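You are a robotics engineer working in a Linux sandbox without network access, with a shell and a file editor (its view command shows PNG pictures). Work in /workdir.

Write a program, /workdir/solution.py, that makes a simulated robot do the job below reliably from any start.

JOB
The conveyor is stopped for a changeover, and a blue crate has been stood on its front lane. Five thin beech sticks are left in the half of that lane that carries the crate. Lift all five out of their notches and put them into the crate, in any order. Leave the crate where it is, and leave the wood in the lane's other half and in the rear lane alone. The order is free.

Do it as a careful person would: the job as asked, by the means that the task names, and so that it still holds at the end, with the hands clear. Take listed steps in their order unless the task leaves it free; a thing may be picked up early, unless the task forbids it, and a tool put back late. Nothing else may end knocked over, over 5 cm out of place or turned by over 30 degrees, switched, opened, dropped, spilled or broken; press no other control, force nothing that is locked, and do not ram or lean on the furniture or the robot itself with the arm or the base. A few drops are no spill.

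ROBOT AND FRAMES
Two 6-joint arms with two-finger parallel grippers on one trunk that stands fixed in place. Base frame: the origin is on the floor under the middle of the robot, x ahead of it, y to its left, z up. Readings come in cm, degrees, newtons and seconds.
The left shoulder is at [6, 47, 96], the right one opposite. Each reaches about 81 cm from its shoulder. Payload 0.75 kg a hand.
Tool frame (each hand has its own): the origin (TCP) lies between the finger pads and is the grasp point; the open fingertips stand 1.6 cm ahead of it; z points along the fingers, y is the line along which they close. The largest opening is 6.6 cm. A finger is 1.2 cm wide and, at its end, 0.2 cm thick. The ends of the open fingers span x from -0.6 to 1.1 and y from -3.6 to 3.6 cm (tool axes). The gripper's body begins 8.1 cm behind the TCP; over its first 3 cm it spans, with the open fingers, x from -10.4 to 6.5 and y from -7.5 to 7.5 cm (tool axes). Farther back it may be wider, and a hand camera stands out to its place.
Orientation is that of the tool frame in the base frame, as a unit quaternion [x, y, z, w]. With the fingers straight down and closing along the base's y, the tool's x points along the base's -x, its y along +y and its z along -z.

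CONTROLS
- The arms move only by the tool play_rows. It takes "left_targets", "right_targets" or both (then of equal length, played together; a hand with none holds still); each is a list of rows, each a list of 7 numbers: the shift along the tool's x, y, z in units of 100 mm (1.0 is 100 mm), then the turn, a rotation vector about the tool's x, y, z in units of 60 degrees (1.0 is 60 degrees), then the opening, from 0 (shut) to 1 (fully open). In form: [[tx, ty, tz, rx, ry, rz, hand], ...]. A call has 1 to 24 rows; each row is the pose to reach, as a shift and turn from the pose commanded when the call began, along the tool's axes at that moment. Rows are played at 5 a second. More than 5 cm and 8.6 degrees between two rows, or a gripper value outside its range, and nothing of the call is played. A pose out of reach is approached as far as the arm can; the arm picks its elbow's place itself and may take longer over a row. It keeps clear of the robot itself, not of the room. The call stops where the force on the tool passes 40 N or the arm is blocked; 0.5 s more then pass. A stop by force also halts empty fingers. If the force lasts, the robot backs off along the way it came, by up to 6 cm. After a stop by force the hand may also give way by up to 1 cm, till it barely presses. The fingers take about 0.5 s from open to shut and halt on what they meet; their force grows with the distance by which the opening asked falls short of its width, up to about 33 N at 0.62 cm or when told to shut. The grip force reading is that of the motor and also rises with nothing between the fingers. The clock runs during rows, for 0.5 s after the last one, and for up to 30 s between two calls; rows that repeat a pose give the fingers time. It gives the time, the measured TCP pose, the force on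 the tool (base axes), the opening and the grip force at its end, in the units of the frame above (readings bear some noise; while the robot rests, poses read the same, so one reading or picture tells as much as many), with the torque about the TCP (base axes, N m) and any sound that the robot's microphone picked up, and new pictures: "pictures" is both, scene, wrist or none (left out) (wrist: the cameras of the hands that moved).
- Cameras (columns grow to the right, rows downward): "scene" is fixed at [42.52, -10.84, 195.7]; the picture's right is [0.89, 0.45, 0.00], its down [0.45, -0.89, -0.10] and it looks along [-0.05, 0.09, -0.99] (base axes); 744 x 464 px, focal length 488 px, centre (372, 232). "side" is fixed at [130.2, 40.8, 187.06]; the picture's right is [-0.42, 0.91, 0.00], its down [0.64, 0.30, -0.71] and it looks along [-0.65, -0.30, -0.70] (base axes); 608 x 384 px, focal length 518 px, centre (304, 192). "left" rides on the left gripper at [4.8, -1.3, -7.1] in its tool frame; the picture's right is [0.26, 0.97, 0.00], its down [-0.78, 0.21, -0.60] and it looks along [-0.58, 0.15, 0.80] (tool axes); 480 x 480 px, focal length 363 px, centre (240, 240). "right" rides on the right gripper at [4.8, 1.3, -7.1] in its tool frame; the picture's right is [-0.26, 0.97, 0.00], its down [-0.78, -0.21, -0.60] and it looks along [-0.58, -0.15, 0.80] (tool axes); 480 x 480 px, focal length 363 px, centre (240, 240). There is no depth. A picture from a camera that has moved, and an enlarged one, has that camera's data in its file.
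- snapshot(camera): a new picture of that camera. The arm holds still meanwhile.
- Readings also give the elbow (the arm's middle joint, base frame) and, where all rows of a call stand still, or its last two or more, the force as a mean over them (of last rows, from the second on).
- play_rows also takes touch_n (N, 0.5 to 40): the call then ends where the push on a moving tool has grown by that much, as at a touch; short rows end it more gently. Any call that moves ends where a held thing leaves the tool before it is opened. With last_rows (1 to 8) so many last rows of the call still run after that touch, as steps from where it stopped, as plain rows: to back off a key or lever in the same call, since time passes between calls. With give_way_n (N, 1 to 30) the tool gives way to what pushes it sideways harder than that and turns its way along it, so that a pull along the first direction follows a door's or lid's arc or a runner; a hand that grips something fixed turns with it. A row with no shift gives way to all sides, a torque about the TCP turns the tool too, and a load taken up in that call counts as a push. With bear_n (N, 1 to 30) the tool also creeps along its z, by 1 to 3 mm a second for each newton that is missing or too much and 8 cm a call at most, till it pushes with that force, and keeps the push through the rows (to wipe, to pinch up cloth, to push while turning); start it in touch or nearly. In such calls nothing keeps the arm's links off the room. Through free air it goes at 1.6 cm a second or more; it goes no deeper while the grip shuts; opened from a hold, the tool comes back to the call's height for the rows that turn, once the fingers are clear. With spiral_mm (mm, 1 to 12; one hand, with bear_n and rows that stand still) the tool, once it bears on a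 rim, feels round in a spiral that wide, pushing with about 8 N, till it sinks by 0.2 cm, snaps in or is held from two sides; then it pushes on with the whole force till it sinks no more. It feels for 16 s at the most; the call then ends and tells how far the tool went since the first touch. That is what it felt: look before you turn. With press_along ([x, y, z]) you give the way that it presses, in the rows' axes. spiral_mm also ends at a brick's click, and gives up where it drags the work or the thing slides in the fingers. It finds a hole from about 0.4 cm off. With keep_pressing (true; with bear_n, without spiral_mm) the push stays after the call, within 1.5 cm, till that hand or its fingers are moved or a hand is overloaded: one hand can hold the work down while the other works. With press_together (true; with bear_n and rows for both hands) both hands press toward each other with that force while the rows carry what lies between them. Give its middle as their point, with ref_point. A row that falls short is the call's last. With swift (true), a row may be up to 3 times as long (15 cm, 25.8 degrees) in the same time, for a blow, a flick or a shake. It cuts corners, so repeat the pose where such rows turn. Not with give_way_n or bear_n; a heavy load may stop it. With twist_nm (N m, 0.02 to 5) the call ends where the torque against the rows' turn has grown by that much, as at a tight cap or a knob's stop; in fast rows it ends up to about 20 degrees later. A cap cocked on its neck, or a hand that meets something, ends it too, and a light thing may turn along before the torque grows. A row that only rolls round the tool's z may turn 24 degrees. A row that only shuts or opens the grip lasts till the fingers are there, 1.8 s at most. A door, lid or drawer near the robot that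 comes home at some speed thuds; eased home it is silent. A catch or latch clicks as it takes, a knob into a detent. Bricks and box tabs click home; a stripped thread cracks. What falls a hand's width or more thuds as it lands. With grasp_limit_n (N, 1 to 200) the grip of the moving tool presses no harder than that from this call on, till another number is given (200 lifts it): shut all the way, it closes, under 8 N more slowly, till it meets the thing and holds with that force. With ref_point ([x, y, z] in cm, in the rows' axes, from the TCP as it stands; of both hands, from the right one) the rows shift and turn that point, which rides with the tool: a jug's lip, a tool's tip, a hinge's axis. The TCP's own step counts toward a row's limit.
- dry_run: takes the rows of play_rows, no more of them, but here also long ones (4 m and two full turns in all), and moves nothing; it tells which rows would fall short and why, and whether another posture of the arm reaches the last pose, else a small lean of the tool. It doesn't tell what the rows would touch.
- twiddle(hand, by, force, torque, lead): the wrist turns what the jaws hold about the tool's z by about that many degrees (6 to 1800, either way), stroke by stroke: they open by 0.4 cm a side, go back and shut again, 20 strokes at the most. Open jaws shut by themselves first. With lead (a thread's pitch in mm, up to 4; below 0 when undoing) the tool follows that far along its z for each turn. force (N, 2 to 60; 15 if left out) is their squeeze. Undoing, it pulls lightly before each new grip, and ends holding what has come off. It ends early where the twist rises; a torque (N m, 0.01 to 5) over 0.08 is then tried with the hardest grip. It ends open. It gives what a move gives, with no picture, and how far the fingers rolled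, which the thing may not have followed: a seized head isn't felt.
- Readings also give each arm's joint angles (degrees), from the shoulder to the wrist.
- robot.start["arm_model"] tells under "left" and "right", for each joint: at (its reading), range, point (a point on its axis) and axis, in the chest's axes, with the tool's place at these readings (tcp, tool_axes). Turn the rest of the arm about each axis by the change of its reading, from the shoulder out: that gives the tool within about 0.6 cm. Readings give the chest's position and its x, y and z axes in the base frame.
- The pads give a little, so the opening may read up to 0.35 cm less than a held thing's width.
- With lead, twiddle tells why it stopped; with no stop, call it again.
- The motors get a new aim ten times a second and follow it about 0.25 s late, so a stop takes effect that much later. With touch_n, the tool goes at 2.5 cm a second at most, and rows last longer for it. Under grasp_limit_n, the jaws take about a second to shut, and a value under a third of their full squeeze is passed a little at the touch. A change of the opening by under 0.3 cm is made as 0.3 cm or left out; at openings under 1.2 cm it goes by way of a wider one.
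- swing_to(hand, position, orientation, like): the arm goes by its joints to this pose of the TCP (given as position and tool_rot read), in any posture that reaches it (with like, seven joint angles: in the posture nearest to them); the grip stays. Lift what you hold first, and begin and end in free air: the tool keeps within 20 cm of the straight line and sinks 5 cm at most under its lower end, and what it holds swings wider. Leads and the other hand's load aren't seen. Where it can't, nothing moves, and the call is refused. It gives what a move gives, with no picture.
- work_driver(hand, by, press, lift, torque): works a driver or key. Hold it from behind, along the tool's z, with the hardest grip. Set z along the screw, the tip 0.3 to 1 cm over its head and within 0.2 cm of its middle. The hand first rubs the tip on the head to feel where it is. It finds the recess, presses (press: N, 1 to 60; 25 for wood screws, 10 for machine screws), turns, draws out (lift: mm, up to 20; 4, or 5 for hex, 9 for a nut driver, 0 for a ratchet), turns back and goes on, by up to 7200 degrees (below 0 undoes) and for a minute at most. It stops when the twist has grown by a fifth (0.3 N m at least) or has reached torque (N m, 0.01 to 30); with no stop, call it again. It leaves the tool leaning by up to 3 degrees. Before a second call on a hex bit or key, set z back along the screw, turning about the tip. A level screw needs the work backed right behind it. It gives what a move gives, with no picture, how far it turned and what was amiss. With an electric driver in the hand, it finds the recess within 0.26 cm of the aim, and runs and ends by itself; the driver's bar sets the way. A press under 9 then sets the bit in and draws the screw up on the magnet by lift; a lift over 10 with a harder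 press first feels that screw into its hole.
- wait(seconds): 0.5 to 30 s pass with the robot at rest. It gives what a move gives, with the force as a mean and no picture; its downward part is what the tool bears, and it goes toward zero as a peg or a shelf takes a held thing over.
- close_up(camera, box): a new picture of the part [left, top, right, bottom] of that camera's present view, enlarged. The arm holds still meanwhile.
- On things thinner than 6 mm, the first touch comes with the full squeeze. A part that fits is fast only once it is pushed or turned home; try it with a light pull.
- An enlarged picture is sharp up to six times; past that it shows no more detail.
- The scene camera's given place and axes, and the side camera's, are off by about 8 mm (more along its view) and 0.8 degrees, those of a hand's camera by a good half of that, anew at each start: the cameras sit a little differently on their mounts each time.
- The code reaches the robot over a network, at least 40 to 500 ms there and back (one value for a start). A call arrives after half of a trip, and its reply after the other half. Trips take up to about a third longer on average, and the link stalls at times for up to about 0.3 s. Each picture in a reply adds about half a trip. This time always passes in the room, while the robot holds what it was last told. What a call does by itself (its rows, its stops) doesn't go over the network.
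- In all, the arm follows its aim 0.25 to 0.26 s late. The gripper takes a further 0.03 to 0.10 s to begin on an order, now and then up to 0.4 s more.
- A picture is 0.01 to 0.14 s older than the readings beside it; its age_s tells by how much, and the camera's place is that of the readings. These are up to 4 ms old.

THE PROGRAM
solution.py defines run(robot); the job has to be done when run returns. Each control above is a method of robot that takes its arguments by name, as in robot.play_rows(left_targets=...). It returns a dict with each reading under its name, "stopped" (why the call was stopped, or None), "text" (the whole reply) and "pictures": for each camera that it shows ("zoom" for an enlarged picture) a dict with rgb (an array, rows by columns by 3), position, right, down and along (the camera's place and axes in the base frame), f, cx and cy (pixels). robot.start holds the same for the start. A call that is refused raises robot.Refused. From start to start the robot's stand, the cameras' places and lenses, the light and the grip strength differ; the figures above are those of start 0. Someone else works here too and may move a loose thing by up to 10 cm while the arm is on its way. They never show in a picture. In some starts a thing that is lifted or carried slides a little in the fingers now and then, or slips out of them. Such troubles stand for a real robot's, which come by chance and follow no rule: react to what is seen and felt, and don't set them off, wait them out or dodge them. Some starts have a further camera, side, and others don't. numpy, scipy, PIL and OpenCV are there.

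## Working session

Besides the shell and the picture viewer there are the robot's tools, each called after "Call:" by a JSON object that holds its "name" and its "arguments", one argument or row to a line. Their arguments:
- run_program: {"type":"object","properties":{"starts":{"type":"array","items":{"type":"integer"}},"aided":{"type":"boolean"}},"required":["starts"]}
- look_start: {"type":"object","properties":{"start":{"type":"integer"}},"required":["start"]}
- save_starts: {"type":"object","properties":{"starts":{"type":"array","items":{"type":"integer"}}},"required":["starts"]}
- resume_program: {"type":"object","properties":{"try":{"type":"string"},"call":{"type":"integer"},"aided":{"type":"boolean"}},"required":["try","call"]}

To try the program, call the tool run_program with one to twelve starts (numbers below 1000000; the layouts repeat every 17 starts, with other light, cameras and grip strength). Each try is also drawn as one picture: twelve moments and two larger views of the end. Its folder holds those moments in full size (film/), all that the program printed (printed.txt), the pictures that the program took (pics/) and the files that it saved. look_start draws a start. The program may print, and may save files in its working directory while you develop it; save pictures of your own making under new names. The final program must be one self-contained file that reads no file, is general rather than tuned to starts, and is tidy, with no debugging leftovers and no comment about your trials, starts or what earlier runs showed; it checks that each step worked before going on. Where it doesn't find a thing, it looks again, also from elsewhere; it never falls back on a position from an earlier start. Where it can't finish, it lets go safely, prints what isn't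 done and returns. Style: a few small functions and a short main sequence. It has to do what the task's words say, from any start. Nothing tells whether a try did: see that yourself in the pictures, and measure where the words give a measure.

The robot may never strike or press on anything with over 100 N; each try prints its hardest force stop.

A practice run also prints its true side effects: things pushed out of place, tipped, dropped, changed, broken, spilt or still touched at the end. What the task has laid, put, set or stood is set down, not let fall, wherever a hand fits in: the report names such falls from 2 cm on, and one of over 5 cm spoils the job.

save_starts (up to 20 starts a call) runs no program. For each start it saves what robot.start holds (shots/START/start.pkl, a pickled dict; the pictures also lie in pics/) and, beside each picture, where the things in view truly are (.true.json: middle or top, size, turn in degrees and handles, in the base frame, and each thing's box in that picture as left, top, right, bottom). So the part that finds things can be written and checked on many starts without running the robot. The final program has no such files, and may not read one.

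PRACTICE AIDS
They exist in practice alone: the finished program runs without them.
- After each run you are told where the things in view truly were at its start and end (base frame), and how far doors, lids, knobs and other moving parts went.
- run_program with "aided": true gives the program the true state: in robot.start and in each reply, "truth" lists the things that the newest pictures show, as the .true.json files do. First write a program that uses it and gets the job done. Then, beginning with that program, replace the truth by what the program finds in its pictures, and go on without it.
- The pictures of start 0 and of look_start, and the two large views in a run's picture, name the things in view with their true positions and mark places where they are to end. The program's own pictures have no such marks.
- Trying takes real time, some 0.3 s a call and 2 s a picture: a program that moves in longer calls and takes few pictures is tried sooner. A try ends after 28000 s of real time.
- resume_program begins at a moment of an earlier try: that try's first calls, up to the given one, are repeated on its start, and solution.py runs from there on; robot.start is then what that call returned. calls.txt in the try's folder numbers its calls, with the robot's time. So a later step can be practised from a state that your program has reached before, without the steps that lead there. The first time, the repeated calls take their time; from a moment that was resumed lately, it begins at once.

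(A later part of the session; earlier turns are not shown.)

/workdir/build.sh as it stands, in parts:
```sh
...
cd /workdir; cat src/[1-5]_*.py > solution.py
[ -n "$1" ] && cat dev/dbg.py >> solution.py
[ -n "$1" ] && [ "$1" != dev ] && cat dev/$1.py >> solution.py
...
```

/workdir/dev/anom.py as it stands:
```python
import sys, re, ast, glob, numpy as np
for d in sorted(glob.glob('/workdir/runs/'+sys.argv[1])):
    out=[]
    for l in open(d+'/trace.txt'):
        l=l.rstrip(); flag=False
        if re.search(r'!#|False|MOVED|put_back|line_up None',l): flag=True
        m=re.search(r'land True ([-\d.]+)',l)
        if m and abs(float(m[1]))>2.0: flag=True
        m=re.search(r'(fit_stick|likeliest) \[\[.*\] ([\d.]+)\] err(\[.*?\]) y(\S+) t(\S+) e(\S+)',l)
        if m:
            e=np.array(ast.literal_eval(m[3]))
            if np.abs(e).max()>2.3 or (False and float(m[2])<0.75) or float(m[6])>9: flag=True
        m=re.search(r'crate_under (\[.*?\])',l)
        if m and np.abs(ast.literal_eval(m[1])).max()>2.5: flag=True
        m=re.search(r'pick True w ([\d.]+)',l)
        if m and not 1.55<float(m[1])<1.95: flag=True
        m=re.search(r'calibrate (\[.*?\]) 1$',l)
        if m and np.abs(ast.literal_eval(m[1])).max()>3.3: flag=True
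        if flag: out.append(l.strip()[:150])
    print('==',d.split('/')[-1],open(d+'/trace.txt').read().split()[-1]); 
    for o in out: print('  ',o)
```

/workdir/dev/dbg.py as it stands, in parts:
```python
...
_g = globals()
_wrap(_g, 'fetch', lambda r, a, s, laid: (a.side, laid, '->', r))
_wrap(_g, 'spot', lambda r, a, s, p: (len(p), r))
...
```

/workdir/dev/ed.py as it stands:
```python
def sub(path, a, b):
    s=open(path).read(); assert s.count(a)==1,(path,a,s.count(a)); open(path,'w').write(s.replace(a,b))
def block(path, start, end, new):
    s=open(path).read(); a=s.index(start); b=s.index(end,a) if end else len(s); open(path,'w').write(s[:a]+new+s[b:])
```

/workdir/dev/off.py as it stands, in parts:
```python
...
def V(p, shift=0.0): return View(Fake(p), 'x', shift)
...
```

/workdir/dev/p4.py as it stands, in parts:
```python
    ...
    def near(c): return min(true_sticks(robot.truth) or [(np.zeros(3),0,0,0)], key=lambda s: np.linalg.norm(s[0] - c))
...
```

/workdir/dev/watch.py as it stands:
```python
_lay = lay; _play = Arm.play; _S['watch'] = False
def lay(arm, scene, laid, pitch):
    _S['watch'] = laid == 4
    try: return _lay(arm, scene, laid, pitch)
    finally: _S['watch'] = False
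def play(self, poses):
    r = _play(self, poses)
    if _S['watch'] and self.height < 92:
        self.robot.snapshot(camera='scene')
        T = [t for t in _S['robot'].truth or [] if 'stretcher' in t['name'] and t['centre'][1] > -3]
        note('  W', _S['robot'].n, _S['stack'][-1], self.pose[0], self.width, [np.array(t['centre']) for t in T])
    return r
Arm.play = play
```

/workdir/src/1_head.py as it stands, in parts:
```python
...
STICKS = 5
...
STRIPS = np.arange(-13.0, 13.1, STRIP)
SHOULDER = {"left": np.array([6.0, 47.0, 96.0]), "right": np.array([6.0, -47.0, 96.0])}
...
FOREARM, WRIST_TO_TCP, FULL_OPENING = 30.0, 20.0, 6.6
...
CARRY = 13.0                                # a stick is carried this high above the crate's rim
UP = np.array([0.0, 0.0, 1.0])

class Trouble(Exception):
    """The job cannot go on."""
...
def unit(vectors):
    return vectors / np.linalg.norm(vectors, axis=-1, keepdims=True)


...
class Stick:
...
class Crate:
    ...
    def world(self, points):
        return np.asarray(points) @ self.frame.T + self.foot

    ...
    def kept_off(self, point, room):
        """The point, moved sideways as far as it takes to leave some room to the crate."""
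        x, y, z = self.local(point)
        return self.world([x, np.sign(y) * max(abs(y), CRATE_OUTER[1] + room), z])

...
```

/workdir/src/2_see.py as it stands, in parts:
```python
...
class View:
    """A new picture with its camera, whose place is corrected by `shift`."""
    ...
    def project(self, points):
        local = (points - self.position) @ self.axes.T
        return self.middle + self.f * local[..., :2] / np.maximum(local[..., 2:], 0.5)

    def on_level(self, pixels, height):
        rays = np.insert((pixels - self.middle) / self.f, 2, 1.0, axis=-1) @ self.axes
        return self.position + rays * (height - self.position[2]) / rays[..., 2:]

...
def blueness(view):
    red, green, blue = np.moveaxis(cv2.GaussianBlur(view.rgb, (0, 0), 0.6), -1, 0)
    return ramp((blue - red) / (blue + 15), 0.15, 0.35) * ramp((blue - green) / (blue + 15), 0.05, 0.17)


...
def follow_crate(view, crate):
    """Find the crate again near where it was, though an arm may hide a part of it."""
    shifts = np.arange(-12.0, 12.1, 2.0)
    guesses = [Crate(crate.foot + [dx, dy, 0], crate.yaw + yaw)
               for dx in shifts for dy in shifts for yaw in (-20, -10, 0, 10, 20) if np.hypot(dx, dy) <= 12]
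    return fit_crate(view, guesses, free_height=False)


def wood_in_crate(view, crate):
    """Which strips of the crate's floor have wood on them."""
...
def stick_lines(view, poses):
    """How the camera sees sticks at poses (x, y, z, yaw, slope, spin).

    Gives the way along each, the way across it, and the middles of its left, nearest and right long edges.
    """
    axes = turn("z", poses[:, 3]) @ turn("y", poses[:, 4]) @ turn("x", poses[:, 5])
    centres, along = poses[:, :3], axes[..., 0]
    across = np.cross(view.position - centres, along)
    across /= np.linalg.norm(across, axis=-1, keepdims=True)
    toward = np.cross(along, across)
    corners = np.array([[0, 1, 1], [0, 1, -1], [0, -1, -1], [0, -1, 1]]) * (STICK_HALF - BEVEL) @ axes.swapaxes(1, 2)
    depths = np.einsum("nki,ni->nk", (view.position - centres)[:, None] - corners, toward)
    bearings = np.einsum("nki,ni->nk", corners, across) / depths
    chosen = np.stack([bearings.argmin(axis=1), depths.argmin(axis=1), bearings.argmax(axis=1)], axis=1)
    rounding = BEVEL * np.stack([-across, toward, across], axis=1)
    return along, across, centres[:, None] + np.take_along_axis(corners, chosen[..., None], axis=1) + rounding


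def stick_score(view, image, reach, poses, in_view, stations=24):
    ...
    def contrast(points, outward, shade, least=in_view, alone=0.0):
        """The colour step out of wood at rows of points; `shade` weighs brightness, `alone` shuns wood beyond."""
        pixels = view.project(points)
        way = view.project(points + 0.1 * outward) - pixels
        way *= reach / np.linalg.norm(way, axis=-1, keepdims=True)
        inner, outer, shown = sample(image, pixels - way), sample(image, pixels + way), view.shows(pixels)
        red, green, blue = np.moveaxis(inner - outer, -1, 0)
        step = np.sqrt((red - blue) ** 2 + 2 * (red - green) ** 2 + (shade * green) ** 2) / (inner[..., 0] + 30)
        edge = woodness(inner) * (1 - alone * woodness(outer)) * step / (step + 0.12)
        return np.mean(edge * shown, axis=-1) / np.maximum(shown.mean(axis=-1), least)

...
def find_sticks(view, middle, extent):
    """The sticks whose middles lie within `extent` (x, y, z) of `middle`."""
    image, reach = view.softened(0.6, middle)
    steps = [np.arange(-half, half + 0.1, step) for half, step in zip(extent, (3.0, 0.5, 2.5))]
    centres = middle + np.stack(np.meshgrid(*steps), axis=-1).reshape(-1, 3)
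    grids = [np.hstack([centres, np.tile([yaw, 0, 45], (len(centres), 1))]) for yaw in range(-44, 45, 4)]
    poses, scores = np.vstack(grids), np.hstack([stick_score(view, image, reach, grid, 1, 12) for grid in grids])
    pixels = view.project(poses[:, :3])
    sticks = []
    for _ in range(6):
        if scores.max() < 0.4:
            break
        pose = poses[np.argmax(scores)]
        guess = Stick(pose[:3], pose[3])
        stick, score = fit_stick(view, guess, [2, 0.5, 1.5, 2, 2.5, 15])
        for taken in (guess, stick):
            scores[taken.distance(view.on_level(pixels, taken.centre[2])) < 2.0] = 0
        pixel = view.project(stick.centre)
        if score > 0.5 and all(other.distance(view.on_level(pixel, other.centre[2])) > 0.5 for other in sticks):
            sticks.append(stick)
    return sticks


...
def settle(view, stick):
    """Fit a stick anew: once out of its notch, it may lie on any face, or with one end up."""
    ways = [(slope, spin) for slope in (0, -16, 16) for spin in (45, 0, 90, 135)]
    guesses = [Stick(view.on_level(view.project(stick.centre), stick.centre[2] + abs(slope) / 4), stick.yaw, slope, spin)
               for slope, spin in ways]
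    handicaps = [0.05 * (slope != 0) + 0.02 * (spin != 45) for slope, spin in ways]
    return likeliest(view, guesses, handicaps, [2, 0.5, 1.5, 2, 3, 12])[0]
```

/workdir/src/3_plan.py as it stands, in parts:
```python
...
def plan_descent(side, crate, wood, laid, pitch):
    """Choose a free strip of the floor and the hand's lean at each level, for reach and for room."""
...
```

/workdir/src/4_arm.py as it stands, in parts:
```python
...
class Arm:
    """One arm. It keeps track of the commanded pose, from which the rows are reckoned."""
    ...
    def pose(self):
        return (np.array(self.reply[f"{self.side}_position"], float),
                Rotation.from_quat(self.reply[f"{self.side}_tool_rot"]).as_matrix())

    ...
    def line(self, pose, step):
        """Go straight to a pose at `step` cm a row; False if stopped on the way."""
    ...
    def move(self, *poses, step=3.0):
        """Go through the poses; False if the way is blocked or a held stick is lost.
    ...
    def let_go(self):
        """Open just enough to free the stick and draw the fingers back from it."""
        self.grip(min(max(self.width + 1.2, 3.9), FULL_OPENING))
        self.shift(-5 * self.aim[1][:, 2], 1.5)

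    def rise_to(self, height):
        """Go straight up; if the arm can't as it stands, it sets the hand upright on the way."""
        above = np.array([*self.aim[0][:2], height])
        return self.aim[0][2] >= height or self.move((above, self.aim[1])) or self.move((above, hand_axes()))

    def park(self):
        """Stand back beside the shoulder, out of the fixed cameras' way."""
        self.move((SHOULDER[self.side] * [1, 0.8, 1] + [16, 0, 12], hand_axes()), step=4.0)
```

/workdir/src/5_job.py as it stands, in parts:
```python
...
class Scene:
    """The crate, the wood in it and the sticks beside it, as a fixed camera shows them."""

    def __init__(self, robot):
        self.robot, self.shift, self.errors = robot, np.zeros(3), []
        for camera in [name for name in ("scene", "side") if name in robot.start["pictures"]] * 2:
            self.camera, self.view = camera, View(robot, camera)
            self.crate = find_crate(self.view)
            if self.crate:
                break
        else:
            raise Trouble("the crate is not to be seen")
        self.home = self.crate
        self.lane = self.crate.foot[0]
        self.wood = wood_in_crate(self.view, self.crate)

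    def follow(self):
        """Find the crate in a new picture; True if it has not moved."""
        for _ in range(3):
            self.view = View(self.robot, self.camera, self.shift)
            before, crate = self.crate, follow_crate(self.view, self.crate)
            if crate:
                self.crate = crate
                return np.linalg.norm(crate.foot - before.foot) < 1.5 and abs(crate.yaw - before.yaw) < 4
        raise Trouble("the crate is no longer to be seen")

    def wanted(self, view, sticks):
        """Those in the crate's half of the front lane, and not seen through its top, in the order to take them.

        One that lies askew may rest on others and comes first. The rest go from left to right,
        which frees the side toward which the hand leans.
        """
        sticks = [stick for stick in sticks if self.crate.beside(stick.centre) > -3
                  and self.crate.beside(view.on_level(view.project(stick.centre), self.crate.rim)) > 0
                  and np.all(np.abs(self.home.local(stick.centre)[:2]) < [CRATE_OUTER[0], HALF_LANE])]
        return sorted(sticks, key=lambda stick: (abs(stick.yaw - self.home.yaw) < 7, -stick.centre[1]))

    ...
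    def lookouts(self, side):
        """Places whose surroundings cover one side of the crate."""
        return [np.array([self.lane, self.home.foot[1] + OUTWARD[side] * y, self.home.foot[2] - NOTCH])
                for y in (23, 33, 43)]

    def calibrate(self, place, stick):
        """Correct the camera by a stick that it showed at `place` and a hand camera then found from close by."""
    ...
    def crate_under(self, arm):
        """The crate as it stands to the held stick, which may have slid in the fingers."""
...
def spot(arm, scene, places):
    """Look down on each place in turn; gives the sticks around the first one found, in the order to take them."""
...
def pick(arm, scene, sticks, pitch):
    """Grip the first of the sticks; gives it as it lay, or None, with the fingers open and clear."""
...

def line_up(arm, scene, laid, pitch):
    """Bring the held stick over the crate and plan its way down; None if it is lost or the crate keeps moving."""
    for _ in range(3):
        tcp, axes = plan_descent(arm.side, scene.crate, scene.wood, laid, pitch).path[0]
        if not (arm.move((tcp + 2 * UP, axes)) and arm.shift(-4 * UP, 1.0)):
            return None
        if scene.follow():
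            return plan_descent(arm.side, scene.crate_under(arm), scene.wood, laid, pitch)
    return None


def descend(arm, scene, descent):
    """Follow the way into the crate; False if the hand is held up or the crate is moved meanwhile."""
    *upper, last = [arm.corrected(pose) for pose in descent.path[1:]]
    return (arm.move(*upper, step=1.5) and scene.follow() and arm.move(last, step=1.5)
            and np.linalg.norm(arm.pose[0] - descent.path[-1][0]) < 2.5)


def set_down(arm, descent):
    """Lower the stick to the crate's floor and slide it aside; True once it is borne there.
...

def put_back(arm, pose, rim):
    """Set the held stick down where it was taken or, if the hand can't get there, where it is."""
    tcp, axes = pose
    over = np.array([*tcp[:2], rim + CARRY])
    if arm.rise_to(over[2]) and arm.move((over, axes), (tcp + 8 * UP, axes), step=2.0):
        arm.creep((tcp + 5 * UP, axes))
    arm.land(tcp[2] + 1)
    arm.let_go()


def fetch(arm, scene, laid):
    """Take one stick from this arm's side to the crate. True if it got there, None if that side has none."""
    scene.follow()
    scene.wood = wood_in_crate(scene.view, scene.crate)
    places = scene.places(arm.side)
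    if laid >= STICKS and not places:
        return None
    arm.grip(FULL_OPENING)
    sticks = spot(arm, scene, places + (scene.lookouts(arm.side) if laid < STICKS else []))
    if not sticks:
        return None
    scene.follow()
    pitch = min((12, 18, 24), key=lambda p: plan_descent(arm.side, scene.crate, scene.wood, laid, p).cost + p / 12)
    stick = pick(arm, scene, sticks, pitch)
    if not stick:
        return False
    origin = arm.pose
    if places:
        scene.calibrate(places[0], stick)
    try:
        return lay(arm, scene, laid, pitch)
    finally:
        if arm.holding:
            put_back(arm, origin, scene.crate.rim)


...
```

Call:
{"name": "resume_program", "arguments": {
  "try": "021_start305",
  "call": 249,
  "aided": true
}}

```text
start 305: the program ran to its end; ended at 408 s after 1 calls; force stops 0; side effects: none; picture: runs/025_start305/film.png
truly, at the start (base frame, cm): thin beech stretcher middle [54.5, 25.1, 72.5], turned 0.0 degrees; good crate top [47.0, 1.5, 75.0], turned 0.0 degrees; thin beech stretcher middle [54.6, 31.8, 72.5], turned 0.0 degrees; thin beech stretcher middle [54.5, 38.5, 72.5], turned 0.0 degrees; stained beech stretcher middle [54.4, -28.9, 72.5], turned 0.0 degrees; thin beech stretcher middle [54.6, -35.6, 72.5], turned 0.0 degrees; blue crate middle [47.0, 1.5, 82.3], turned 0.0 degrees
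truly, at the end (base frame, cm): thin beech stretcher middle [44.8, -3.6, 76.6], turned 3.0 degrees; good crate top [46.4, 2.7, 75.0], turned -1.0 degrees; thin beech stretcher middle [44.9, -6.3, 76.6], turned 0.0 degrees; thin beech stretcher middle [45.2, -8.4, 76.6], turned -1.0 degrees; stained beech stretcher middle [50.3, 7.4, 76.6], turned -1.0 degrees; thin beech stretcher middle [45.3, 1.9, 76.6], turned 1.0 degrees; blue crate middle [46.4, 2.7, 82.3], turned -1.0 degrees; walking beam middle [55.4, 8.4, 66.2], slid to 0.0 (shut 0.0, open 6.7); beam lift middle [55.3, -3.8, 57.1], slid to -0.0 (shut 0.0, open 6.1)
truly, parts that move: walking beam slides from 0 (shut) to 67 (open) mm: 0 at the start, 0 to 0 on the way, 0 at the end; beam lift slides from 0 (shut) to 61 (open) mm: -0 at the start, -0 to -0 on the way, -0 at the end
[('thi', [44.8, -3.6, 76.6]), ('thi', [44.9, -6.3, 76.6]), ('thi', [45.2, -8.4, 76.6]), ('sta', [50.3, 7.4, 76.6]), ('thi', [45.3, 1.9, 76.6])]
```

```bash
cd /workdir && cp -r src src_bak1 && cat > /tmp/e.py <<'E'
import sys; sys.path.insert(0,'dev')
from ed import *
H,S,P,A,J='src/1_head.py','src/2_see.py','src/3_plan.py','src/4_arm.py','src/5_job.py'
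block(J,'    def __init__(self, robot):','    def wanted(','''    def __init__(self, robot):
        self.robot = robot
        self.laid = 0                                   # how many sticks have been set down in the crate
        self.wood = np.zeros(len(STRIPS), bool)         # the strips of its floor that are taken
        self.crate = self.home = self.lane = None       # the crate now, the crate at first, and the sticks' x
        self.camera = self.view = None
        self.shift, self.errors = np.zeros(3), []       # the correction of the camera's place, and its samples

    def survey(self):
        """Search the whole picture of each fixed camera for the crate."""
        for camera in [name for name in ("scene", "side") if name in self.robot.start["pictures"]] * 2:
            view = View(self.robot, camera)
            crate = find_crate(view)
            if crate:
                self.camera, self.view, self.shift, self.errors = camera, view, np.zeros(3), []
                self.crate, self.home, self.lane = crate, self.home or crate, crate.foot[0]
                return
        raise Trouble("the crate is not to be seen")

    def follow(self):
        """Find the crate in a new picture; True if it has not moved."""
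        for _ in range(3):
            self.view = View(self.robot, self.camera, self.shift)
            before, crate = self.crate, follow_crate(self.view, self.crate)
            if crate:
                self.crate = crate
                return np.linalg.norm(crate.foot - before.foot) < 1.5 and abs(crate.yaw - before.yaw) < 4
        self.survey()
        return False

''')
sub(J,'def line_up(arm, scene, laid, pitch):','def line_up(arm, scene, pitch):')
sub(J,'scene.crate, scene.wood, laid, pitch).path[0]','scene.crate, scene.wood, scene.laid, pitch).path[0]')
sub(J,'scene.crate_under(arm), scene.wood, laid, pitch)','scene.crate_under(arm), scene.wood, scene.laid, pitch)')
block(J,'def lay(','def put_back(','''def lay(arm, scene, pitch):
    """Carry the gripped stick into the crate, let go of it once it is borne there, and count it."""
    tcp, axes = arm.aim
    lifted = arm.move((scene.crate.kept_off(tcp + 5 * UP, 6), axes), step=1.0)
    if not (lifted and arm.rise_to(scene.crate.rim + CARRY)):
        return
    for _ in range(3):
        descent = line_up(arm, scene, pitch) if arm.holding else None
        if descent:
            if descend(arm, scene, descent) and set_down(arm, descent):
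                arm.let_go()
                scene.laid += 1
            arm.move(*[pose for pose in descent.path[::-1] if pose[0][2] > arm.height])


''')
block(J,'def fetch(',None,'''def fetch(arm, scene):
    """Try to take one stick from this arm's side to the crate; False if that side has none."""
    scene.follow()
    scene.wood = wood_in_crate(scene.view, scene.crate)
    places = scene.places(arm.side)
    sticks = spot(arm, scene, places + (scene.lookouts(arm.side) if scene.laid < STICKS else []))
    if not sticks:
        return False
    scene.follow()
    pitch = min(PITCHES, key=lambda p: plan_descent(arm.side, scene.crate, scene.wood, scene.laid, p).cost + p / 12)
    stick = pick(arm, scene, sticks, pitch)
    if stick:
        origin = arm.pose
        if places:
            scene.calibrate(places[0], stick)
        try:
            lay(arm, scene, pitch)
        finally:
            if arm.holding:
                put_back(arm, origin, scene.crate.rim)
    return True


def clear_side(arm, scene):
    """Fetch the sticks on this arm's side of the crate till none is left; a lost one is looked for again."""
    for _ in range(STICKS + 2):
        try:
            if not fetch(arm, scene):
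                return
        finally:
            if not arm.rise_to(scene.crate.rim + 8):
                raise Trouble(f"the {arm.side} hand can't be lifted clear")
            arm.park()


def run(robot):
    arms, scene = [Arm(robot, side) for side in SHOULDER], Scene(robot)
    try:
        for arm in arms:
            arm.park()
        scene.survey()
        for arm in arms * 2:
            clear_side(arm, scene)
    except (Trouble, robot.Refused) as trouble:
        print(f"Stopped: {trouble}.")
    print("All five sticks are in the crate." if scene.laid >= STICKS else
          f"Not done: only {scene.laid} of the five sticks are known to be in the crate.")
''')
sub(A,'''        """Stand back beside the shoulder, out of the fixed cameras' way."""
''','''        """Stand back beside the shoulder with the hand open, out of the fixed cameras' way."""
        self.opening = FULL_OPENING
''')
sub(H,'''UP = np.array''','''PITCHES = (12, 18, 24)                      # how far the fingers may point forward, to gain reach
UP = np.array''')
sub(S,'''    guesses = [Stick(view.on_level(view.project(stick.centre), stick.centre[2] + abs(slope) / 4), stick.yaw, slope, spin)
               for slope, spin in ways]
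''','''    pixel = view.project(stick.centre)
    guesses = [Stick(view.on_level(pixel, stick.centre[2] + abs(slope) / 4), stick.yaw, slope, spin)
               for slope, spin in ways]
''')
sub(S,'''    across = np.cross(view.position - centres, along)
    across /= np.linalg.norm(across, axis=-1, keepdims=True)
''','''    across = unit(np.cross(view.position - centres, along))
''')
sub(S,'''        way = view.project(points + 0.1 * outward) - pixels
        way *= reach / np.linalg.norm(way, axis=-1, keepdims=True)
''','''        way = reach * unit(view.project(points + 0.1 * outward) - pixels)
''')
sub('dev/dbg.py',"lambda r, a, s, laid: (a.side, laid, '->', r)","lambda r, a, s: (a.side, 'laid', s.laid)")
for f in ('dev/drop.py','dev/near.py','dev/watch.py'):
    s=open(f).read().replace('scene, laid, pitch','scene, pitch').replace('laid ==','scene.laid =='); open(f,'w').write(s)
E
python3 /tmp/e.py; cat > dev/side.py <<'E'
_find = find_crate
def find_crate(view): return _find(view) if view.rgb.shape[1] < 700 else None
E
./build.sh side; awk 'length>120{print FILENAME": "FNR": "length}' src/*.py; python3 - <<'E'
import pickle,glob
print([p.split('/')[1] for p in sorted(glob.glob('shots/2*/start.pkl')) if 'side' in pickle.load(open(p,'rb'))['pictures']])
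E
```

```text
875 solution.py
['2', '200', '201', '202', '203', '204', '205', '206', '207', '208', '209', '210', '211', '212', '213', '214', '215', '216', '217', '218', '219', '220', '221', '222', '223', '224', '225', '226', '227', '228', '229', '230', '231', '232', '233', '234', '235', '236', '237', '238', '239', '240', '241', '242', '243', '244', '245', '246', '247', '248', '249', '250', '251', '252', '253', '254', '255', '256', '257', '258', '259']
```

Call:
{"name": "run_program", "arguments": {
  "starts": [0,211],
  "aided": true
}}

```text
start 0: the program ran to its end; ended at 1599 s after 1211 calls; force stops 4, the hardest at 40 N; side effects: none; picture: runs/026_start0/film.png
truly, at the start (base frame, cm): thin beech stretcher middle [49.5, 25.1, 72.5], turned 0.0 degrees; good crate top [42.0, 1.5, 75.0], turned 0.0 degrees; thin beech stretcher middle [49.6, 31.8, 72.5], turned 0.0 degrees; thin beech stretcher middle [49.4, 38.6, 72.5], turned 0.0 degrees; stained beech stretcher middle [49.4, -28.8, 72.5], turned 0.0 degrees; thin beech stretcher middle [49.6, -35.6, 72.5], turned 0.0 degrees; blue crate middle [42.0, 1.5, 82.3], turned 0.0 degrees
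truly, at the end (base frame, cm): thin beech stretcher middle [37.1, -1.4, 76.6], turned -3.0 degrees; good crate top [41.5, 2.3, 75.0], turned -2.0 degrees; thin beech stretcher middle [37.0, -5.7, 76.6], turned 1.0 degrees; thin beech stretcher middle [36.9, -9.0, 76.6], turned -2.0 degrees; stained beech stretcher middle [37.4, 8.6, 76.6], turned 0.0 degrees; thin beech stretcher middle [49.8, -35.6, 72.5], turned 0.0 degrees; pressure knob middle [27.5, -55.7, 70.5], turned to 1440.0 degrees (shut 0.0, open 1440.0)
truly, parts that move: pressure knob turns from 0 (shut) to 1440 (open) degrees: 1440 at the start, 1440 to 1440 on the way, 1440 at the end; walking beam slides from 0 (shut) to 67 (open) mm: 0 at the start, 0 to 0 on the way, 0 at the end; beam lift slides from 0 (shut) to 61 (open) mm: -0 at the start, -0 to -0 on the way, -0 at the end
Not done: only 4 of the five sticks are known to be in the crate.

start 211: the program ran to its end; ended at 445 s after 272 calls; force stops 0; side effects: good crate was pushed out of place; good crate is still touched; picture: runs/026_start211/film.png
truly, at the start (base frame, cm): thin beech stretcher middle [54.5, 20.1, 72.5], turned 0.0 degrees; good crate top [47.0, -3.5, 75.0], turned 0.0 degrees; thin beech stretcher middle [54.6, 26.8, 72.5], turned 0.0 degrees; thin beech stretcher middle [54.4, 33.6, 72.5], turned 0.0 degrees; stained beech stretcher middle [54.4, -33.8, 72.5], turned 0.0 degrees; thin beech stretcher middle [54.6, -40.6, 72.5], turned 0.0 degrees; blue crate middle [47.0, -3.5, 82.3], turned 0.0 degrees
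truly, at the end (base frame, cm): thin beech stretcher middle [35.6, -9.8, 75.6], turned 5.0 degrees; good crate top [40.1, -3.6, 75.1], turned 0.0 degrees; thin beech stretcher middle [35.6, -13.6, 75.6], turned -2.0 degrees; thin beech stretcher middle [35.6, -15.5, 75.6], turned -2.0 degrees; stained beech stretcher middle [35.6, 2.8, 75.6], turned -3.0 degrees; thin beech stretcher middle [35.6, -1.6, 75.6], turned 2.0 degrees
truly, parts that move: pressure knob turns from 0 (shut) to 1440 (open) degrees: 1440 at the start, 1440 to 1440 on the way, 1440 at the end; walking beam slides from 0 (shut) to 67 (open) mm: 0 at the start, 0 to 0 on the way, 0 at the end; beam lift slides from 0 (shut) to 61 (open) mm: -0 at the start, -0 to -0 on the way, -0 at the end
All five sticks are in the crate.
```

```bash
cd /workdir && python3 dev/anom.py '026_*'; grep -h "places" runs/026_*/trace.txt | cut -c1-200
```

```text
== 026_start0 226.91
   #77 follow MOVED [[29.3,0.5,73.4],0.2] err[-12.5,-1.1,-0.4]
   #77 descend False [-0.1,-0.2,3.9]
   #84 follow MOVED [[38.2,0.6,73.4],-1.8] err[-3.6,-1.0,-0.4]
   #87 fit_stick [[[38.2,-2.1,97.3],2.7,0.0,73.8] 0.8] err[1.0,-0.8,-0.6] y-3 t71 e10.0
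   #91 follow MOVED [[29.3,0.4,73.4],0.4] err[-12.5,-1.2,-0.4]
   #91 descend False [0.2,-0.1,5.6]
   #97 follow MOVED [[38.2,0.6,73.4],-1.8] err[-3.6,-1.0,-0.4]
   #100 fit_stick [[[38.5,-2.2,97.5],3.3,-1.1,73.8] 0.83] err[1.2,-0.9,-0.6] y-3 t71 e10.1
   #104 follow MOVED [[29.3,0.4,73.4],0.2] err[-12.5,-1.2,-0.4]
   #104 descend False [-0.0,0.1,5.3]
   #124 put_back
   #127 follow MOVED [[38.1,0.5,73.4],-1.7] err[-3.7,-1.1,-0.4]
   #199 follow MOVED [[29.3,1.3,73.5],-0.9] err[-12.3,-0.7,-0.3]
   #199 descend False [0.1,-0.1,4.4]
   #205 follow MOVED [[37.9,1.1,73.5],-2.8] err[-3.7,-0.9,-0.3]
   #212 follow MOVED [[29.3,1.3,73.5],-0.9] err[-12.3,-0.7,-0.3]
   #212 descend False [0.1,-0.0,4.4]
   #218 follow MOVED [[37.9,1.1,73.5],-2.8] err[-3.7,-0.9,-0.3]
   #281 fit_stick [[[39.4,3.0,98.4],-2.8,-0.8,111.5] 0.49] err[1.6,-1.1,-0.7] y9 t107 e11.0
   #285 follow MOVED [[29.3,1.8,73.6],-0.4] err[-12.2,-0.5,-0.2]
   #285 descend False [-0.0,-0.3,4.4]
   #291 follow MOVED [[37.9,1.7,73.6],-2.1] err[-3.6,-0.6,-0.2]
   #294 follow MOVED [[29.3,1.8,73.6],-0.6] err[-12.2,-0.5,-0.2]
   #297 follow MOVED [[37.9,1.6,73.6],-2.7] err[-3.6,-0.7,-0.2]
   #297 line_up None w 1.75
   #300 fit_stick [[[39.4,3.0,98.2],-3.6,-0.8,114.7] 0.52] err[1.8,-1.3,-0.8] y10 t107 e10.9
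   #304 follow MOVED [[29.3,1.8,73.6],-0.6] err[-12.2,-0.5,-0.2]
   #304 descend False [0.3,-0.4,4.7]
   #324 put_back
   #327 follow MOVED [[37.8,1.5,73.6],-3.0] err[-3.7,-0.8,-0.2]
   #395 follow MOVED [[29.3,1.9,73.6],-0.4] err[-12.2,-0.4,-0.2]
   #398 follow MOVED [[37.8,1.7,73.6],-2.8] err[-3.7,-0.6,-0.2]
   #405 follow MOVED [[29.3,1.9,73.6],-0.4] err[-12.2,-0.4,-0.2]
   #405 descend False [0.1,-0.0,4.5]
   #411 follow MOVED [[37.8,1.7,73.6],-2.7] err[-3.7,-0.6,-0.2]
   #418 follow MOVED [[29.3,1.9,73.6],-0.3] err[-12.2,-0.4,-0.2]
   #418 descend False [0.3,-0.1,4.9]
   #424 follow MOVED [[37.8,1.7,73.6],-2.8] err[-3.7,-0.6,-0.2]
   #431 follow MOVED [[29.3,1.9,73.6],-0.2] err[-12.2,-0.4,-0.2]
   #431 descend False [0.3,-0.2,4.7]
   !#449 t566 [put_back land] right [48.7,-37.0,71.9] w 1.66 the force on the tool passed its limit []
   #451 put_back
   #454 follow MOVED [[37.7,1.7,73.6],-2.9] err[-3.8,-0.6,-0.2]
   #472 follow MOVED [[29.3,2.0,73.7],-0.4] err[-12.2,-0.3,-0.1]
   #475 follow MOVED [[37.8,1.9,73.7],-2.8] err[-3.7,-0.4,-0.1]
   #478 fit_stick [[[39.0,2.7,98.3],0.8,-0.0,109.2] 0.48] err[1.4,-0.9,-0.8] y9 t102 e11.4
   #482 follow MOVED [[29.3,2.0,73.7],-0.2] err[-12.2,-0.3,-0.1]
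   #482 descend False [0.2,0.0,4.4]
   #488 follow MOVED [[37.9,1.9,73.7],-2.7] err[-3.6,-0.4,-0.1]
   #491 fit_stick [[[38.9,2.0,96.8],0.9,0.3,108.6] 0.52] err[1.2,-1.2,-0.7] y9 t101 e11.8
   #495 follow MOVED [[29.3,2.0,73.7],-0.2] err[-12.2,-0.3,-0.1]
   #495 descend False [0.3,-0.2,5.9]
   #501 follow MOVED [[37.8,1.8,73.7],-2.7] err[-3.7,-0.5,-0.1]
   #504 fit_stick [[[38.5,2.4,97.5],0.9,-0.6,109.0] 0.48] err[0.9,-1.2,-0.7] y9 t101 e11.6
   #508 follow MOVED [[29.3,2.0,73.7],-0.3] err[-12.2,-0.3,-0.1]
   #508 descend False [0.3,-0.0,5.4]
   #528 put_back
   #531 follow MOVED [[37.8,1.8,73.7],-2.9] err[-3.7,-0.5,-0.1]
   #549 follow MOVED [[29.3,2.2,73.8],-0.5] err[-12.2,-0.1,0.0]
   #552 follow MOVED [[37.8,2.0,73.8],-2.7] err[-3.7,-0.3,0.0]
   #555 follow MOVED [[29.3,2.1,73.8],-0.3] err[-12.2,-0.2,0.0]
   #555 line_up None w 1.82
   #558 follow MOVED [[37.8,2.0,73.8],-2.8] err[-3.7,-0.3,0.0]
   #561 follow MOVED [[29.3,2.2,73.8],-0.5] err[-12.2,-0.1,0.0]
   #564 follow MOVED [[37.8,2.0,73.8],-2.7] err[-3.7,-0.3,0.0]
   #564 line_up None w 1.82
   #567 follow MOVED [[29.3,2.2,73.8],-0.5] err[-12.2,-0.1,0.0]
   #570 follow MOVED [[37.8,2.0,73.8],-2.6] err[-3.7,-0.3,0.0]
   #573 follow MOVED [[29.3,2.2,73.8],-0.4] err[-12.2,-0.1,0.0]
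   #573 line_up None w 1.82
   #590 put_back
   #593 follow MOVED [[37.8,2.0,73.8],-2.8] err[-3.7,-0.3,0.0]
   #611 follow MOVED [[29.3,2.2,73.8],-0.3] err[-12.2,-0.1,0.0]
   #614 follow MOVED [[37.8,2.0,73.8],-2.7] err[-3.7,-0.3,0.0]
   #617 fit_stick [[[39.3,2.4,98.1],2.1,1.2,104.8] 0.53] err[1.8,-0.8,-1.0] y10 t103 e12.1
   #621 follow MOVED [[29.3,2.2,73.8],-0.3] err[-12.2,-0.1,0.0]
   #621 descend False [0.3,-0.1,4.7]
   #627 follow MOVED [[37.8,2.0,73.8],-2.7] err[-3.7,-0.3,0.0]
   #630 follow MOVED [[29.3,2.2,73.8],-0.4] err[-12.2,-0.1,0.0]
   #633 follow MOVED [[37.8,2.0,73.8],-2.7] err[-3.7,-0.3,0.0]
   #633 line_up None w 1.66
   #636 follow MOVED [[29.3,2.2,73.8],-0.4] err[-12.2,-0.1,0.0]
   #639 follow MOVED [[37.8,2.0,73.8],-2.7] err[-3.7,-0.3,0.0]
   #642 follow MOVED [[29.3,2.2,73.8],-0.4] err[-12.2,-0.1,0.0]
   #642 line_up None w 1.66
   !#656 t839 [put_back land] right [49.0,-37.1,72.0] w 1.61 the force on the tool passed its limit []
   #658 put_back
   #661 follow MOVED [[37.7,2.0,73.8],-2.9] err[-3.8,-0.3,0.0]
   #679 follow MOVED [[29.3,2.2,73.8],-0.4] err[-12.2,-0.1,0.0]
   #682 follow MOVED [[37.8,2.1,73.8],-2.8] err[-3.7,-0.2,0.0]
   #685 follow MOVED [[29.3,2.2,73.8],-0.5] err[-12.2,-0.1,0.0]
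   #685 line_up None w 1.75
   #688 follow MOVED [[37.8,2.1,73.8],-2.7] err[-3.7,-0.2,0.0]
   #691 follow MOVED [[29.3,2.2,73.8],-0.4] err[-12.2,-0.1,0.0]
   #694 follow MOVED [[37.8,2.0,73.8],-2.7] err[-3.7,-0.3,0.0]
   #694 line_up None w 1.75
   #701 follow MOVED [[29.3,2.2,73.8],-0.2] err[-12.2,-0.1,0.0]
   #701 descend False [0.4,-0.2,4.7]
   #721 put_back
   #724 follow MOVED [[37.8,2.0,73.8],-2.9] err[-3.7,-0.3,0.0]
   #751 follow MOVED [[29.3,2.2,73.8],-0.4] err[-12.2,-0.1,0.0]
   #754 follow MOVED [[37.8,2.0,73.8],-2.7] err[-3.7,-0.3,0.0]
   #757 follow MOVED [[29.3,2.2,73.8],-0.4] err[-12.2,-0.1,0.0]
   #757 line_up None w 1.68
   #760 follow MOVED [[37.8,2.0,73.8],-2.7] err[-3.7,-0.3,0.0]
   #763 follow MOVED [[29.3,2.2,73.8],-0.4] err[-12.2,-0.1,0.0]
   #766 follow MOVED [[37.8,2.1,73.8],-2.7] err[-3.7,-0.2,0.0]
   #766 line_up None w 1.68
   #769 follow MOVED [[29.3,2.2,73.8],-0.4] err[-12.2,-0.1,0.0]
   #772 follow MOVED [[37.8,2.0,73.8],-2.7] err[-3.7,-0.3,0.0]
   #775 follow MOVED [[29.3,2.2,73.8],-0.4] err[-12.2,-0.1,0.0]
   #775 line_up None w 1.68
   !#790 t1024 [put_back land] right [49.4,-37.0,71.9] w 1.66 the force on the tool passed its limit []
   #792 put_back
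   #795 follow MOVED [[37.8,2.0,73.8],-2.8] err[-3.7,-0.3,0.0]
   #813 follow MOVED [[29.3,2.2,73.8],-0.4] err[-12.2,-0.1,0.0]
   #816 follow MOVED [[37.8,2.1,73.8],-2.8] err[-3.7,-0.2,0.0]
   #819 follow MOVED [[29.3,2.2,73.8],-0.4] err[-12.2,-0.1,0.0]
   #819 line_up None w 1.66
   #822 follow MOVED [[37.8,2.0,73.8],-2.8] err[-3.7,-0.3,0.0]
   #829 follow MOVED [[29.3,2.2,73.8],-0.4] err[-12.2,-0.1,0.0]
   #829 descend False [0.4,-0.2,4.6]
   #835 follow MOVED [[37.9,2.0,73.8],-2.7] err[-3.6,-0.3,0.0]
   #842 follow MOVED [[29.3,2.2,73.8],-0.2] err[-12.2,-0.1,0.0]
   #842 descend False [0.2,-0.1,5.9]
   #862 put_back
   #865 follow MOVED [[37.8,2.0,73.8],-2.7] err[-3.7,-0.3,0.0]
   #883 follow MOVED [[29.3,2.2,73.8],-0.4] err[-12.2,-0.1,0.0]
   #886 follow MOVED [[37.8,2.0,73.8],-2.9] err[-3.7,-0.3,0.0]
   #889 follow MOVED [[29.3,2.2,73.8],-0.4] err[-12.2,-0.1,0.0]
   #889 line_up None w 1.73
   #892 follow MOVED [[37.8,2.0,73.8],-2.6] err[-3.7,-0.3,0.0]
   #895 follow MOVED [[29.3,2.2,73.8],-0.3] err[-12.2,-0.1,0.0]
   #898 follow MOVED [[37.8,2.0,73.8],-2.7] err[-3.7,-0.3,0.0]
   #898 line_up None w 1.73
   #901 follow MOVED [[29.3,2.2,73.8],-0.4] err[-12.2,-0.1,0.0]
   #904 follow MOVED [[37.8,2.0,73.8],-2.7] err[-3.7,-0.3,0.0]
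   #907 follow MOVED [[29.3,2.2,73.8],-0.3] err[-12.2,-0.1,0.0]
   #907 line_up None w 1.73
   #924 put_back
   #927 follow MOVED [[37.8,2.0,73.8],-2.8] err[-3.7,-0.3,0.0]
   #945 follow MOVED [[29.3,2.2,73.8],-0.5] err[-12.2,-0.1,0.0]
   #948 follow MOVED [[37.8,2.1,73.8],-2.8] err[-3.7,-0.2,0.0]
   #951 follow MOVED [[29.3,2.2,73.8],-0.4] err[-12.2,-0.1,0.0]
   #951 line_up None w 1.82
   #954 follow MOVED [[37.8,2.1,73.8],-2.9] err[-3.7,-0.2,0.0]
   #957 follow MOVED [[29.3,2.2,73.8],-0.4] err[-12.2,-0.1,0.0]
   #960 follow MOVED [[37.8,2.0,73.8],-2.6] err[-3.7,-0.3,0.0]
   #960 line_up None w 1.82
   #963 follow MOVED [[29.3,2.2,73.8],-0.4] err[-12.2,-0.1,0.0]
   #966 follow MOVED [[37.8,2.0,73.8],-2.7] err[-3.7,-0.3,0.0]
   #969 fit_stick [[[38.9,2.9,98.0],-1.7,-0.1,102.8] 0.45] err[1.8,-0.4,-0.4] y8 t108 e11.4
   #973 follow MOVED [[29.3,2.2,73.8],-0.2] err[-12.2,-0.1,0.0]
   #973 descend False [0.5,-0.1,4.8]
   #993 put_back
   #996 follow MOVED [[37.8,2.0,73.8],-2.8] err[-3.7,-0.3,0.0]
   #1014 follow MOVED [[29.3,2.2,73.8],-0.4] err[-12.2,-0.1,0.0]
   #1017 follow MOVED [[37.8,2.0,73.8],-2.7] err[-3.7,-0.3,0.0]
   #1024 follow MOVED [[29.3,2.2,73.8],-0.3] err[-12.2,-0.1,0.0]
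   #1024 descend False [0.3,0.1,5.2]
   #1030 follow MOVED [[37.9,2.0,73.8],-2.7] err[-3.6,-0.3,0.0]
   #1037 follow MOVED [[29.3,2.2,73.8],-0.2] err[-12.2,-0.1,0.0]
   #1037 descend False [0.4,-0.2,5.5]
   #1043 follow MOVED [[37.8,2.0,73.8],-2.7] err[-3.7,-0.3,0.0]
   #1050 follow MOVED [[29.3,2.2,73.8],-0.2] err[-12.2,-0.1,0.0]
   #1050 descend False [0.2,-0.1,5.9]
   !#1068 t1403 [put_back land] right [49.2,-37.0,71.8] w 1.63 the force on the tool passed its limit []
   #1070 put_back
   #1073 follow MOVED [[37.8,2.0,73.8],-2.7] err[-3.7,-0.3,0.0]
   #1091 follow MOVED [[29.3,2.2,73.8],-0.4] err[-12.2,-0.1,0.0]
   #1094 follow MOVED [[37.8,2.1,73.8],-2.8] err[-3.7,-0.2,0.0]
   #1097 follow MOVED [[29.3,2.2,73.8],-0.4] err[-12.2,-0.1,0.0]
   #1097 line_up None w 1.66
   #1100 follow MOVED [[37.8,2.0,73.8],-2.7] err[-3.7,-0.3,0.0]
   #1103 follow MOVED [[29.3,2.2,73.8],-0.4] err[-12.2,-0.1,0.0]
   #1106 follow MOVED [[37.8,2.1,73.8],-2.7] err[-3.7,-0.2,0.0]
   #1106 line_up None w 1.66
   #1109 follow MOVED [[29.3,2.2,73.8],-0.3] err[-12.2,-0.1,0.0]
   #1112 follow MOVED [[37.8,2.0,73.8],-2.7] err[-3.7,-0.3,0.0]
   #1115 fit_stick [[[39.0,2.3,97.7],2.0,0.6,104.6] 0.53] err[1.5,-1.0,-1.0] y9 t103 e11.9
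   #1119 follow MOVED [[29.3,2.2,73.8],-0.1] err[-12.2,-0.1,0.0]
   #1119 descend False [0.4,-0.0,5.2]
   #1139 put_back
   #1142 follow MOVED [[37.8,2.0,73.8],-2.7] err[-3.7,-0.3,0.0]
   #1160 follow MOVED [[29.3,2.2,73.8],-0.4] err[-12.2,-0.1,0.0]
   #1163 follow MOVED [[37.8,2.0,73.8],-2.6] err[-3.7,-0.3,0.0]
   #1166 fit_stick [[[38.9,2.7,98.3],1.2,0.5,106.7] 0.49] err[1.6,-0.6,-0.8] y10 t102 e12.2
   #1170 follow MOVED [[29.3,2.2,73.8],-0.2] err[-12.2,-0.1,0.0]
   #1170 descend False [0.5,-0.1,4.7]
   #1176 follow MOVED [[37.8,2.0,73.8],-2.7] err[-3.7,-0.3,0.0]
   #1179 follow MOVED [[29.3,2.2,73.8],-0.4] err[-12.2,-0.1,0.0]
   #1182 follow MOVED [[37.8,2.0,73.8],-2.7] err[-3.7,-0.3,0.0]
   #1182 line_up None w 1.73
   #1185 fit_stick [[[38.9,2.3,97.0],0.8,0.6,108.9] 0.52] err[1.6,-1.1,-0.9] y10 t101 e12.5
   #1189 follow MOVED [[29.3,2.2,73.8],-0.3] err[-12.2,-0.1,0.0]
   #1189 descend False [0.5,-0.0,6.1]
   #1209 put_back
== 026_start211 43.68
   #5 follow MOVED [[37.5,-3.5,72.9],-0.3] err[-9.5,0.0,-0.9]
   #60 likeliest [[[53.9,25.6,70.0],-0.5,0.7,39.8] 0.85] err[-0.7,-1.2,-2.5] y0 t45 e3.6
   #129 fit_stick [[[35.2,-6.6,99.2],5.3,-2.8,65.4] 0.47] err[1.0,0.0,-0.2] y4 t61 e9.6
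 #5 places [[36.3,37.2,69.5] [36.2,30.2,69.5] [36.0,23.4,69.5]] crate [[38.3,-1.3,70.8],-1.4] err[-3.7,-2.8,-3.0] wood []
 #55 places [[36.2,32.0,72.1] [36.1,25.1,72.1]] crate [[38.1,0.5,73.4],-1.7] err[-3.7,-1.1,-0.4] wood [[-8.25 -5.5]]
 #127 places [[36.3,32.0,72.1] [36.0,25.2,72.1]] crate [[38.1,0.5,73.4],-1.7] err[-3.7,-1.1,-0.4] wood [[-8.25 -5.5]]
 #177 places [[36.1,25.3,72.1]] crate [[37.8,1.1,73.4],-2.7] err[-3.8,-0.9,-0.4] wood [[-13.0 -10.5] [-8.5 -5.75]]
 #254 places [] crate [[37.8,1.4,73.5],-3.1] err[-3.7,-0.9,-0.3] wood [[-13.0 -6.5] [-5.5 -2.75]]
 #263 places [[35.7,-30.4,72.2] [35.6,-37.3,72.2]] crate [[37.8,1.5,73.5],-3.0] err[-3.7,-0.8,-0.3] wood [[-13.0 -6.5] [-5.5 -2.75]]
 #327 places [[35.6,-30.5,72.3] [35.5,-37.3,72.3]] crate [[37.8,1.5,73.6],-3.0] err[-3.7,-0.8,-0.2] wood [[-13.0 -6.5] [-5.5 -2.75]]
 #377 places [[35.5,-37.2,72.3]] crate [[37.8,1.6,73.6],-2.9] err[-3.7,-0.7,-0.2] wood [[-13.0 -6.5] [-5.5 -2.5] [5.25 7.75]]
 #454 places [[35.4,-37.1,72.3]] crate [[37.7,1.7,73.6],-2.9] err[-3.8,-0.6,-0.2] wood [[-13.0 -6.5] [-5.5 -2.5] [5.25 7.75]]
 #531 places [[35.5,-37.1,72.4]] crate [[37.8,1.8,73.7],-2.9] err[-3.7,-0.5,-0.1] wood [[-13.0 -6.75] [-5.5 -2.5] [5.25 7.75]]
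 #593 places [[35.4,-36.9,72.5]] crate [[37.8,2.0,73.8],-2.8] err[-3.7,-0.3,0.0] wood [[-13.0 -6.75] [-5.5 -2.5] [5.25 7.75]]
 #661 places [[35.4,-36.8,72.5]] crate [[37.7,2.0,73.8],-2.9] err[-3.8,-0.3,0.0] wood [[-13.0 -6.75] [-5.5 -2.5] [5.25 7.75]]
 #724 places [] crate [[37.8,2.0,73.8],-2.9] err[-3.7,-0.3,0.0] wood [[-13.0 -6.75] [-5.5 -2.5] [5.25 7.75]]
 #733 places [[35.5,-36.8,72.5]] crate [[37.8,2.0,73.8],-2.8] err[-3.7,-0.3,0.0] wood [[-13.0 -6.5] [-5.5 -2.5] [5.25 7.75]]
 #795 places [[35.5,-36.8,72.5]] crate [[37.8,2.0,73.8],-2.8] err[-3.7,-0.3,0.0] wood [[-13.0 -6.5] [-5.5 -2.5] [5.25 7.75]]
 #865 places [[35.4,-36.8,72.5]] crate [[37.8,2.0,73.8],-2.7] err[-3.7,-0.3,0.0] wood [[-13.0 -6.5] [-5.5 -2.5] [5.25 7.75]]
 #927 places [[35.4,-36.9,72.5]] crate [[37.8,2.0,73.8],-2.8] err[-3.7,-0.3,0.0] wood [[-13.0 -6.5] [-5.5 -2.5] [5.25 7.75]]
 #996 places [[35.4,-36.9,72.5]] crate [[37.8,2.0,73.8],-2.8] err[-3.7,-0.3,0.0] wood [[-13.0 -6.5] [-5.5 -2.5] [5.25 7.75]]
 #1073 places [[35.4,-36.8,72.5]] crate [[37.8,2.0,73.8],-2.7] err[-3.7,-0.3,0.0] wood [[-13.0 -6.5] [-5.5 -2.5] [5.25 7.75]]
 #1142 places [[35.4,-36.8,72.5]] crate [[37.8,2.0,73.8],-2.7] err[-3.7,-0.3,0.0] wood [[-13.0 -6.5] [-5.5 -2.5] [5.25 7.75]]
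 #5 places [[44.2,33.7,71.6] [44.1,27.0,71.6] [42.8,19.7,71.6]] crate [[37.5,-3.5,72.9],-0.3] err[-9.5,0.0,-0.9] wood []
 #58 places [[43.6,26.6,72.5] [42.8,19.5,72.5]] crate [[37.0,-4.0,73.8],-1.3] err[-3.6,-0.4,-0.2] wood []
 #111 places [[42.9,19.7,72.3]] crate [[37.0,-3.9,73.6],-1.1] err[-3.5,-0.3,-0.4] wood [[-10.5 -7.5]]
 #162 places [] crate [[36.9,-3.8,73.5],-0.3] err[-3.4,-0.2,-0.5] wood [[-12.0 -8.25] [-6.75 -6.5]]
 #171 places [[44.7,-34.0,72.2] [44.4,-40.7,72.2]] crate [[36.9,-3.8,73.5],-0.3] err[-3.4,-0.2,-0.4] wood [[-12.25 -8.25] [-6.75 -6.5]]
 #223 places [[44.5,-40.7,72.3]] crate [[36.8,-3.8,73.6],0.2] err[-3.3,-0.2,-0.3] wood [[-12.25 -8.5] [-7.0 -6.5] [5.75 7.5]]
 #267 places [] crate [[36.8,-3.8,73.6],0.2] err[-3.3,-0.2,-0.3] wood [[-12.25 -8.5] [-7.25 -6.5] [1.0 2.0] [5.75 7.5]]
 #269 places [] crate [[36.8,-3.8,73.6],0.2] err[-3.3,-0.2,-0.3] wood [[-12.25 -8.5] [-7.25 -6.5] [1.0 2.0] [5.75 7.5]]
 #271 places [] crate [[36.8,-3.8,73.6],0.1] err[-3.3,-0.2,-0.3] wood [[-12.25 -8.5] [-7.25 -6.5] [1.0 2.0] [5.75 7.5]]
```

```bash
cd /workdir && cat > /tmp/a.py <<'E'
import sys; sys.path.insert(0,'dev')
from off import *
ims=[]
def box(im,v,c,col,k=2):
    C=c.world(np.array([[x,y,z] for x in(-1,1) for y in(-1,1) for z in(0,1)])*[20,15,17]); P=((v.project(C)+.5)*k).astype(int)
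    for i in range(8):
        for b in(1,2,4):
            if not i&b: cv2.line(im,tuple(map(int,P[i])),tuple(map(int,P[i|b])),col,1,cv2.LINE_AA)
for s,cx,cy in ((0,42,1.5),(211,47,-3.5)):
    p=pickle.load(open(f'shots/{s}/start.pkl','rb'))['pictures']['side']; v=V(p); c=find_crate(v)
    im=cv2.resize(v.rgb.astype(np.uint8),None,fx=2,fy=2); box(im,v,c,(255,0,0)); box(im,v,Crate(np.array([cx,cy,73.8]),0),(0,255,0))
    b=cv2.resize((blueness(v)*255).astype(np.uint8),None,fx=2,fy=2)
    ims.append(np.hstack([im[:,200:900],np.dstack([b]*3)[:,200:900]])[100:700])
cv2.imwrite('v/a.png',np.vstack(ims)[...,::-1])
E
python3 /tmp/a.py
```

```text
(no output)
```

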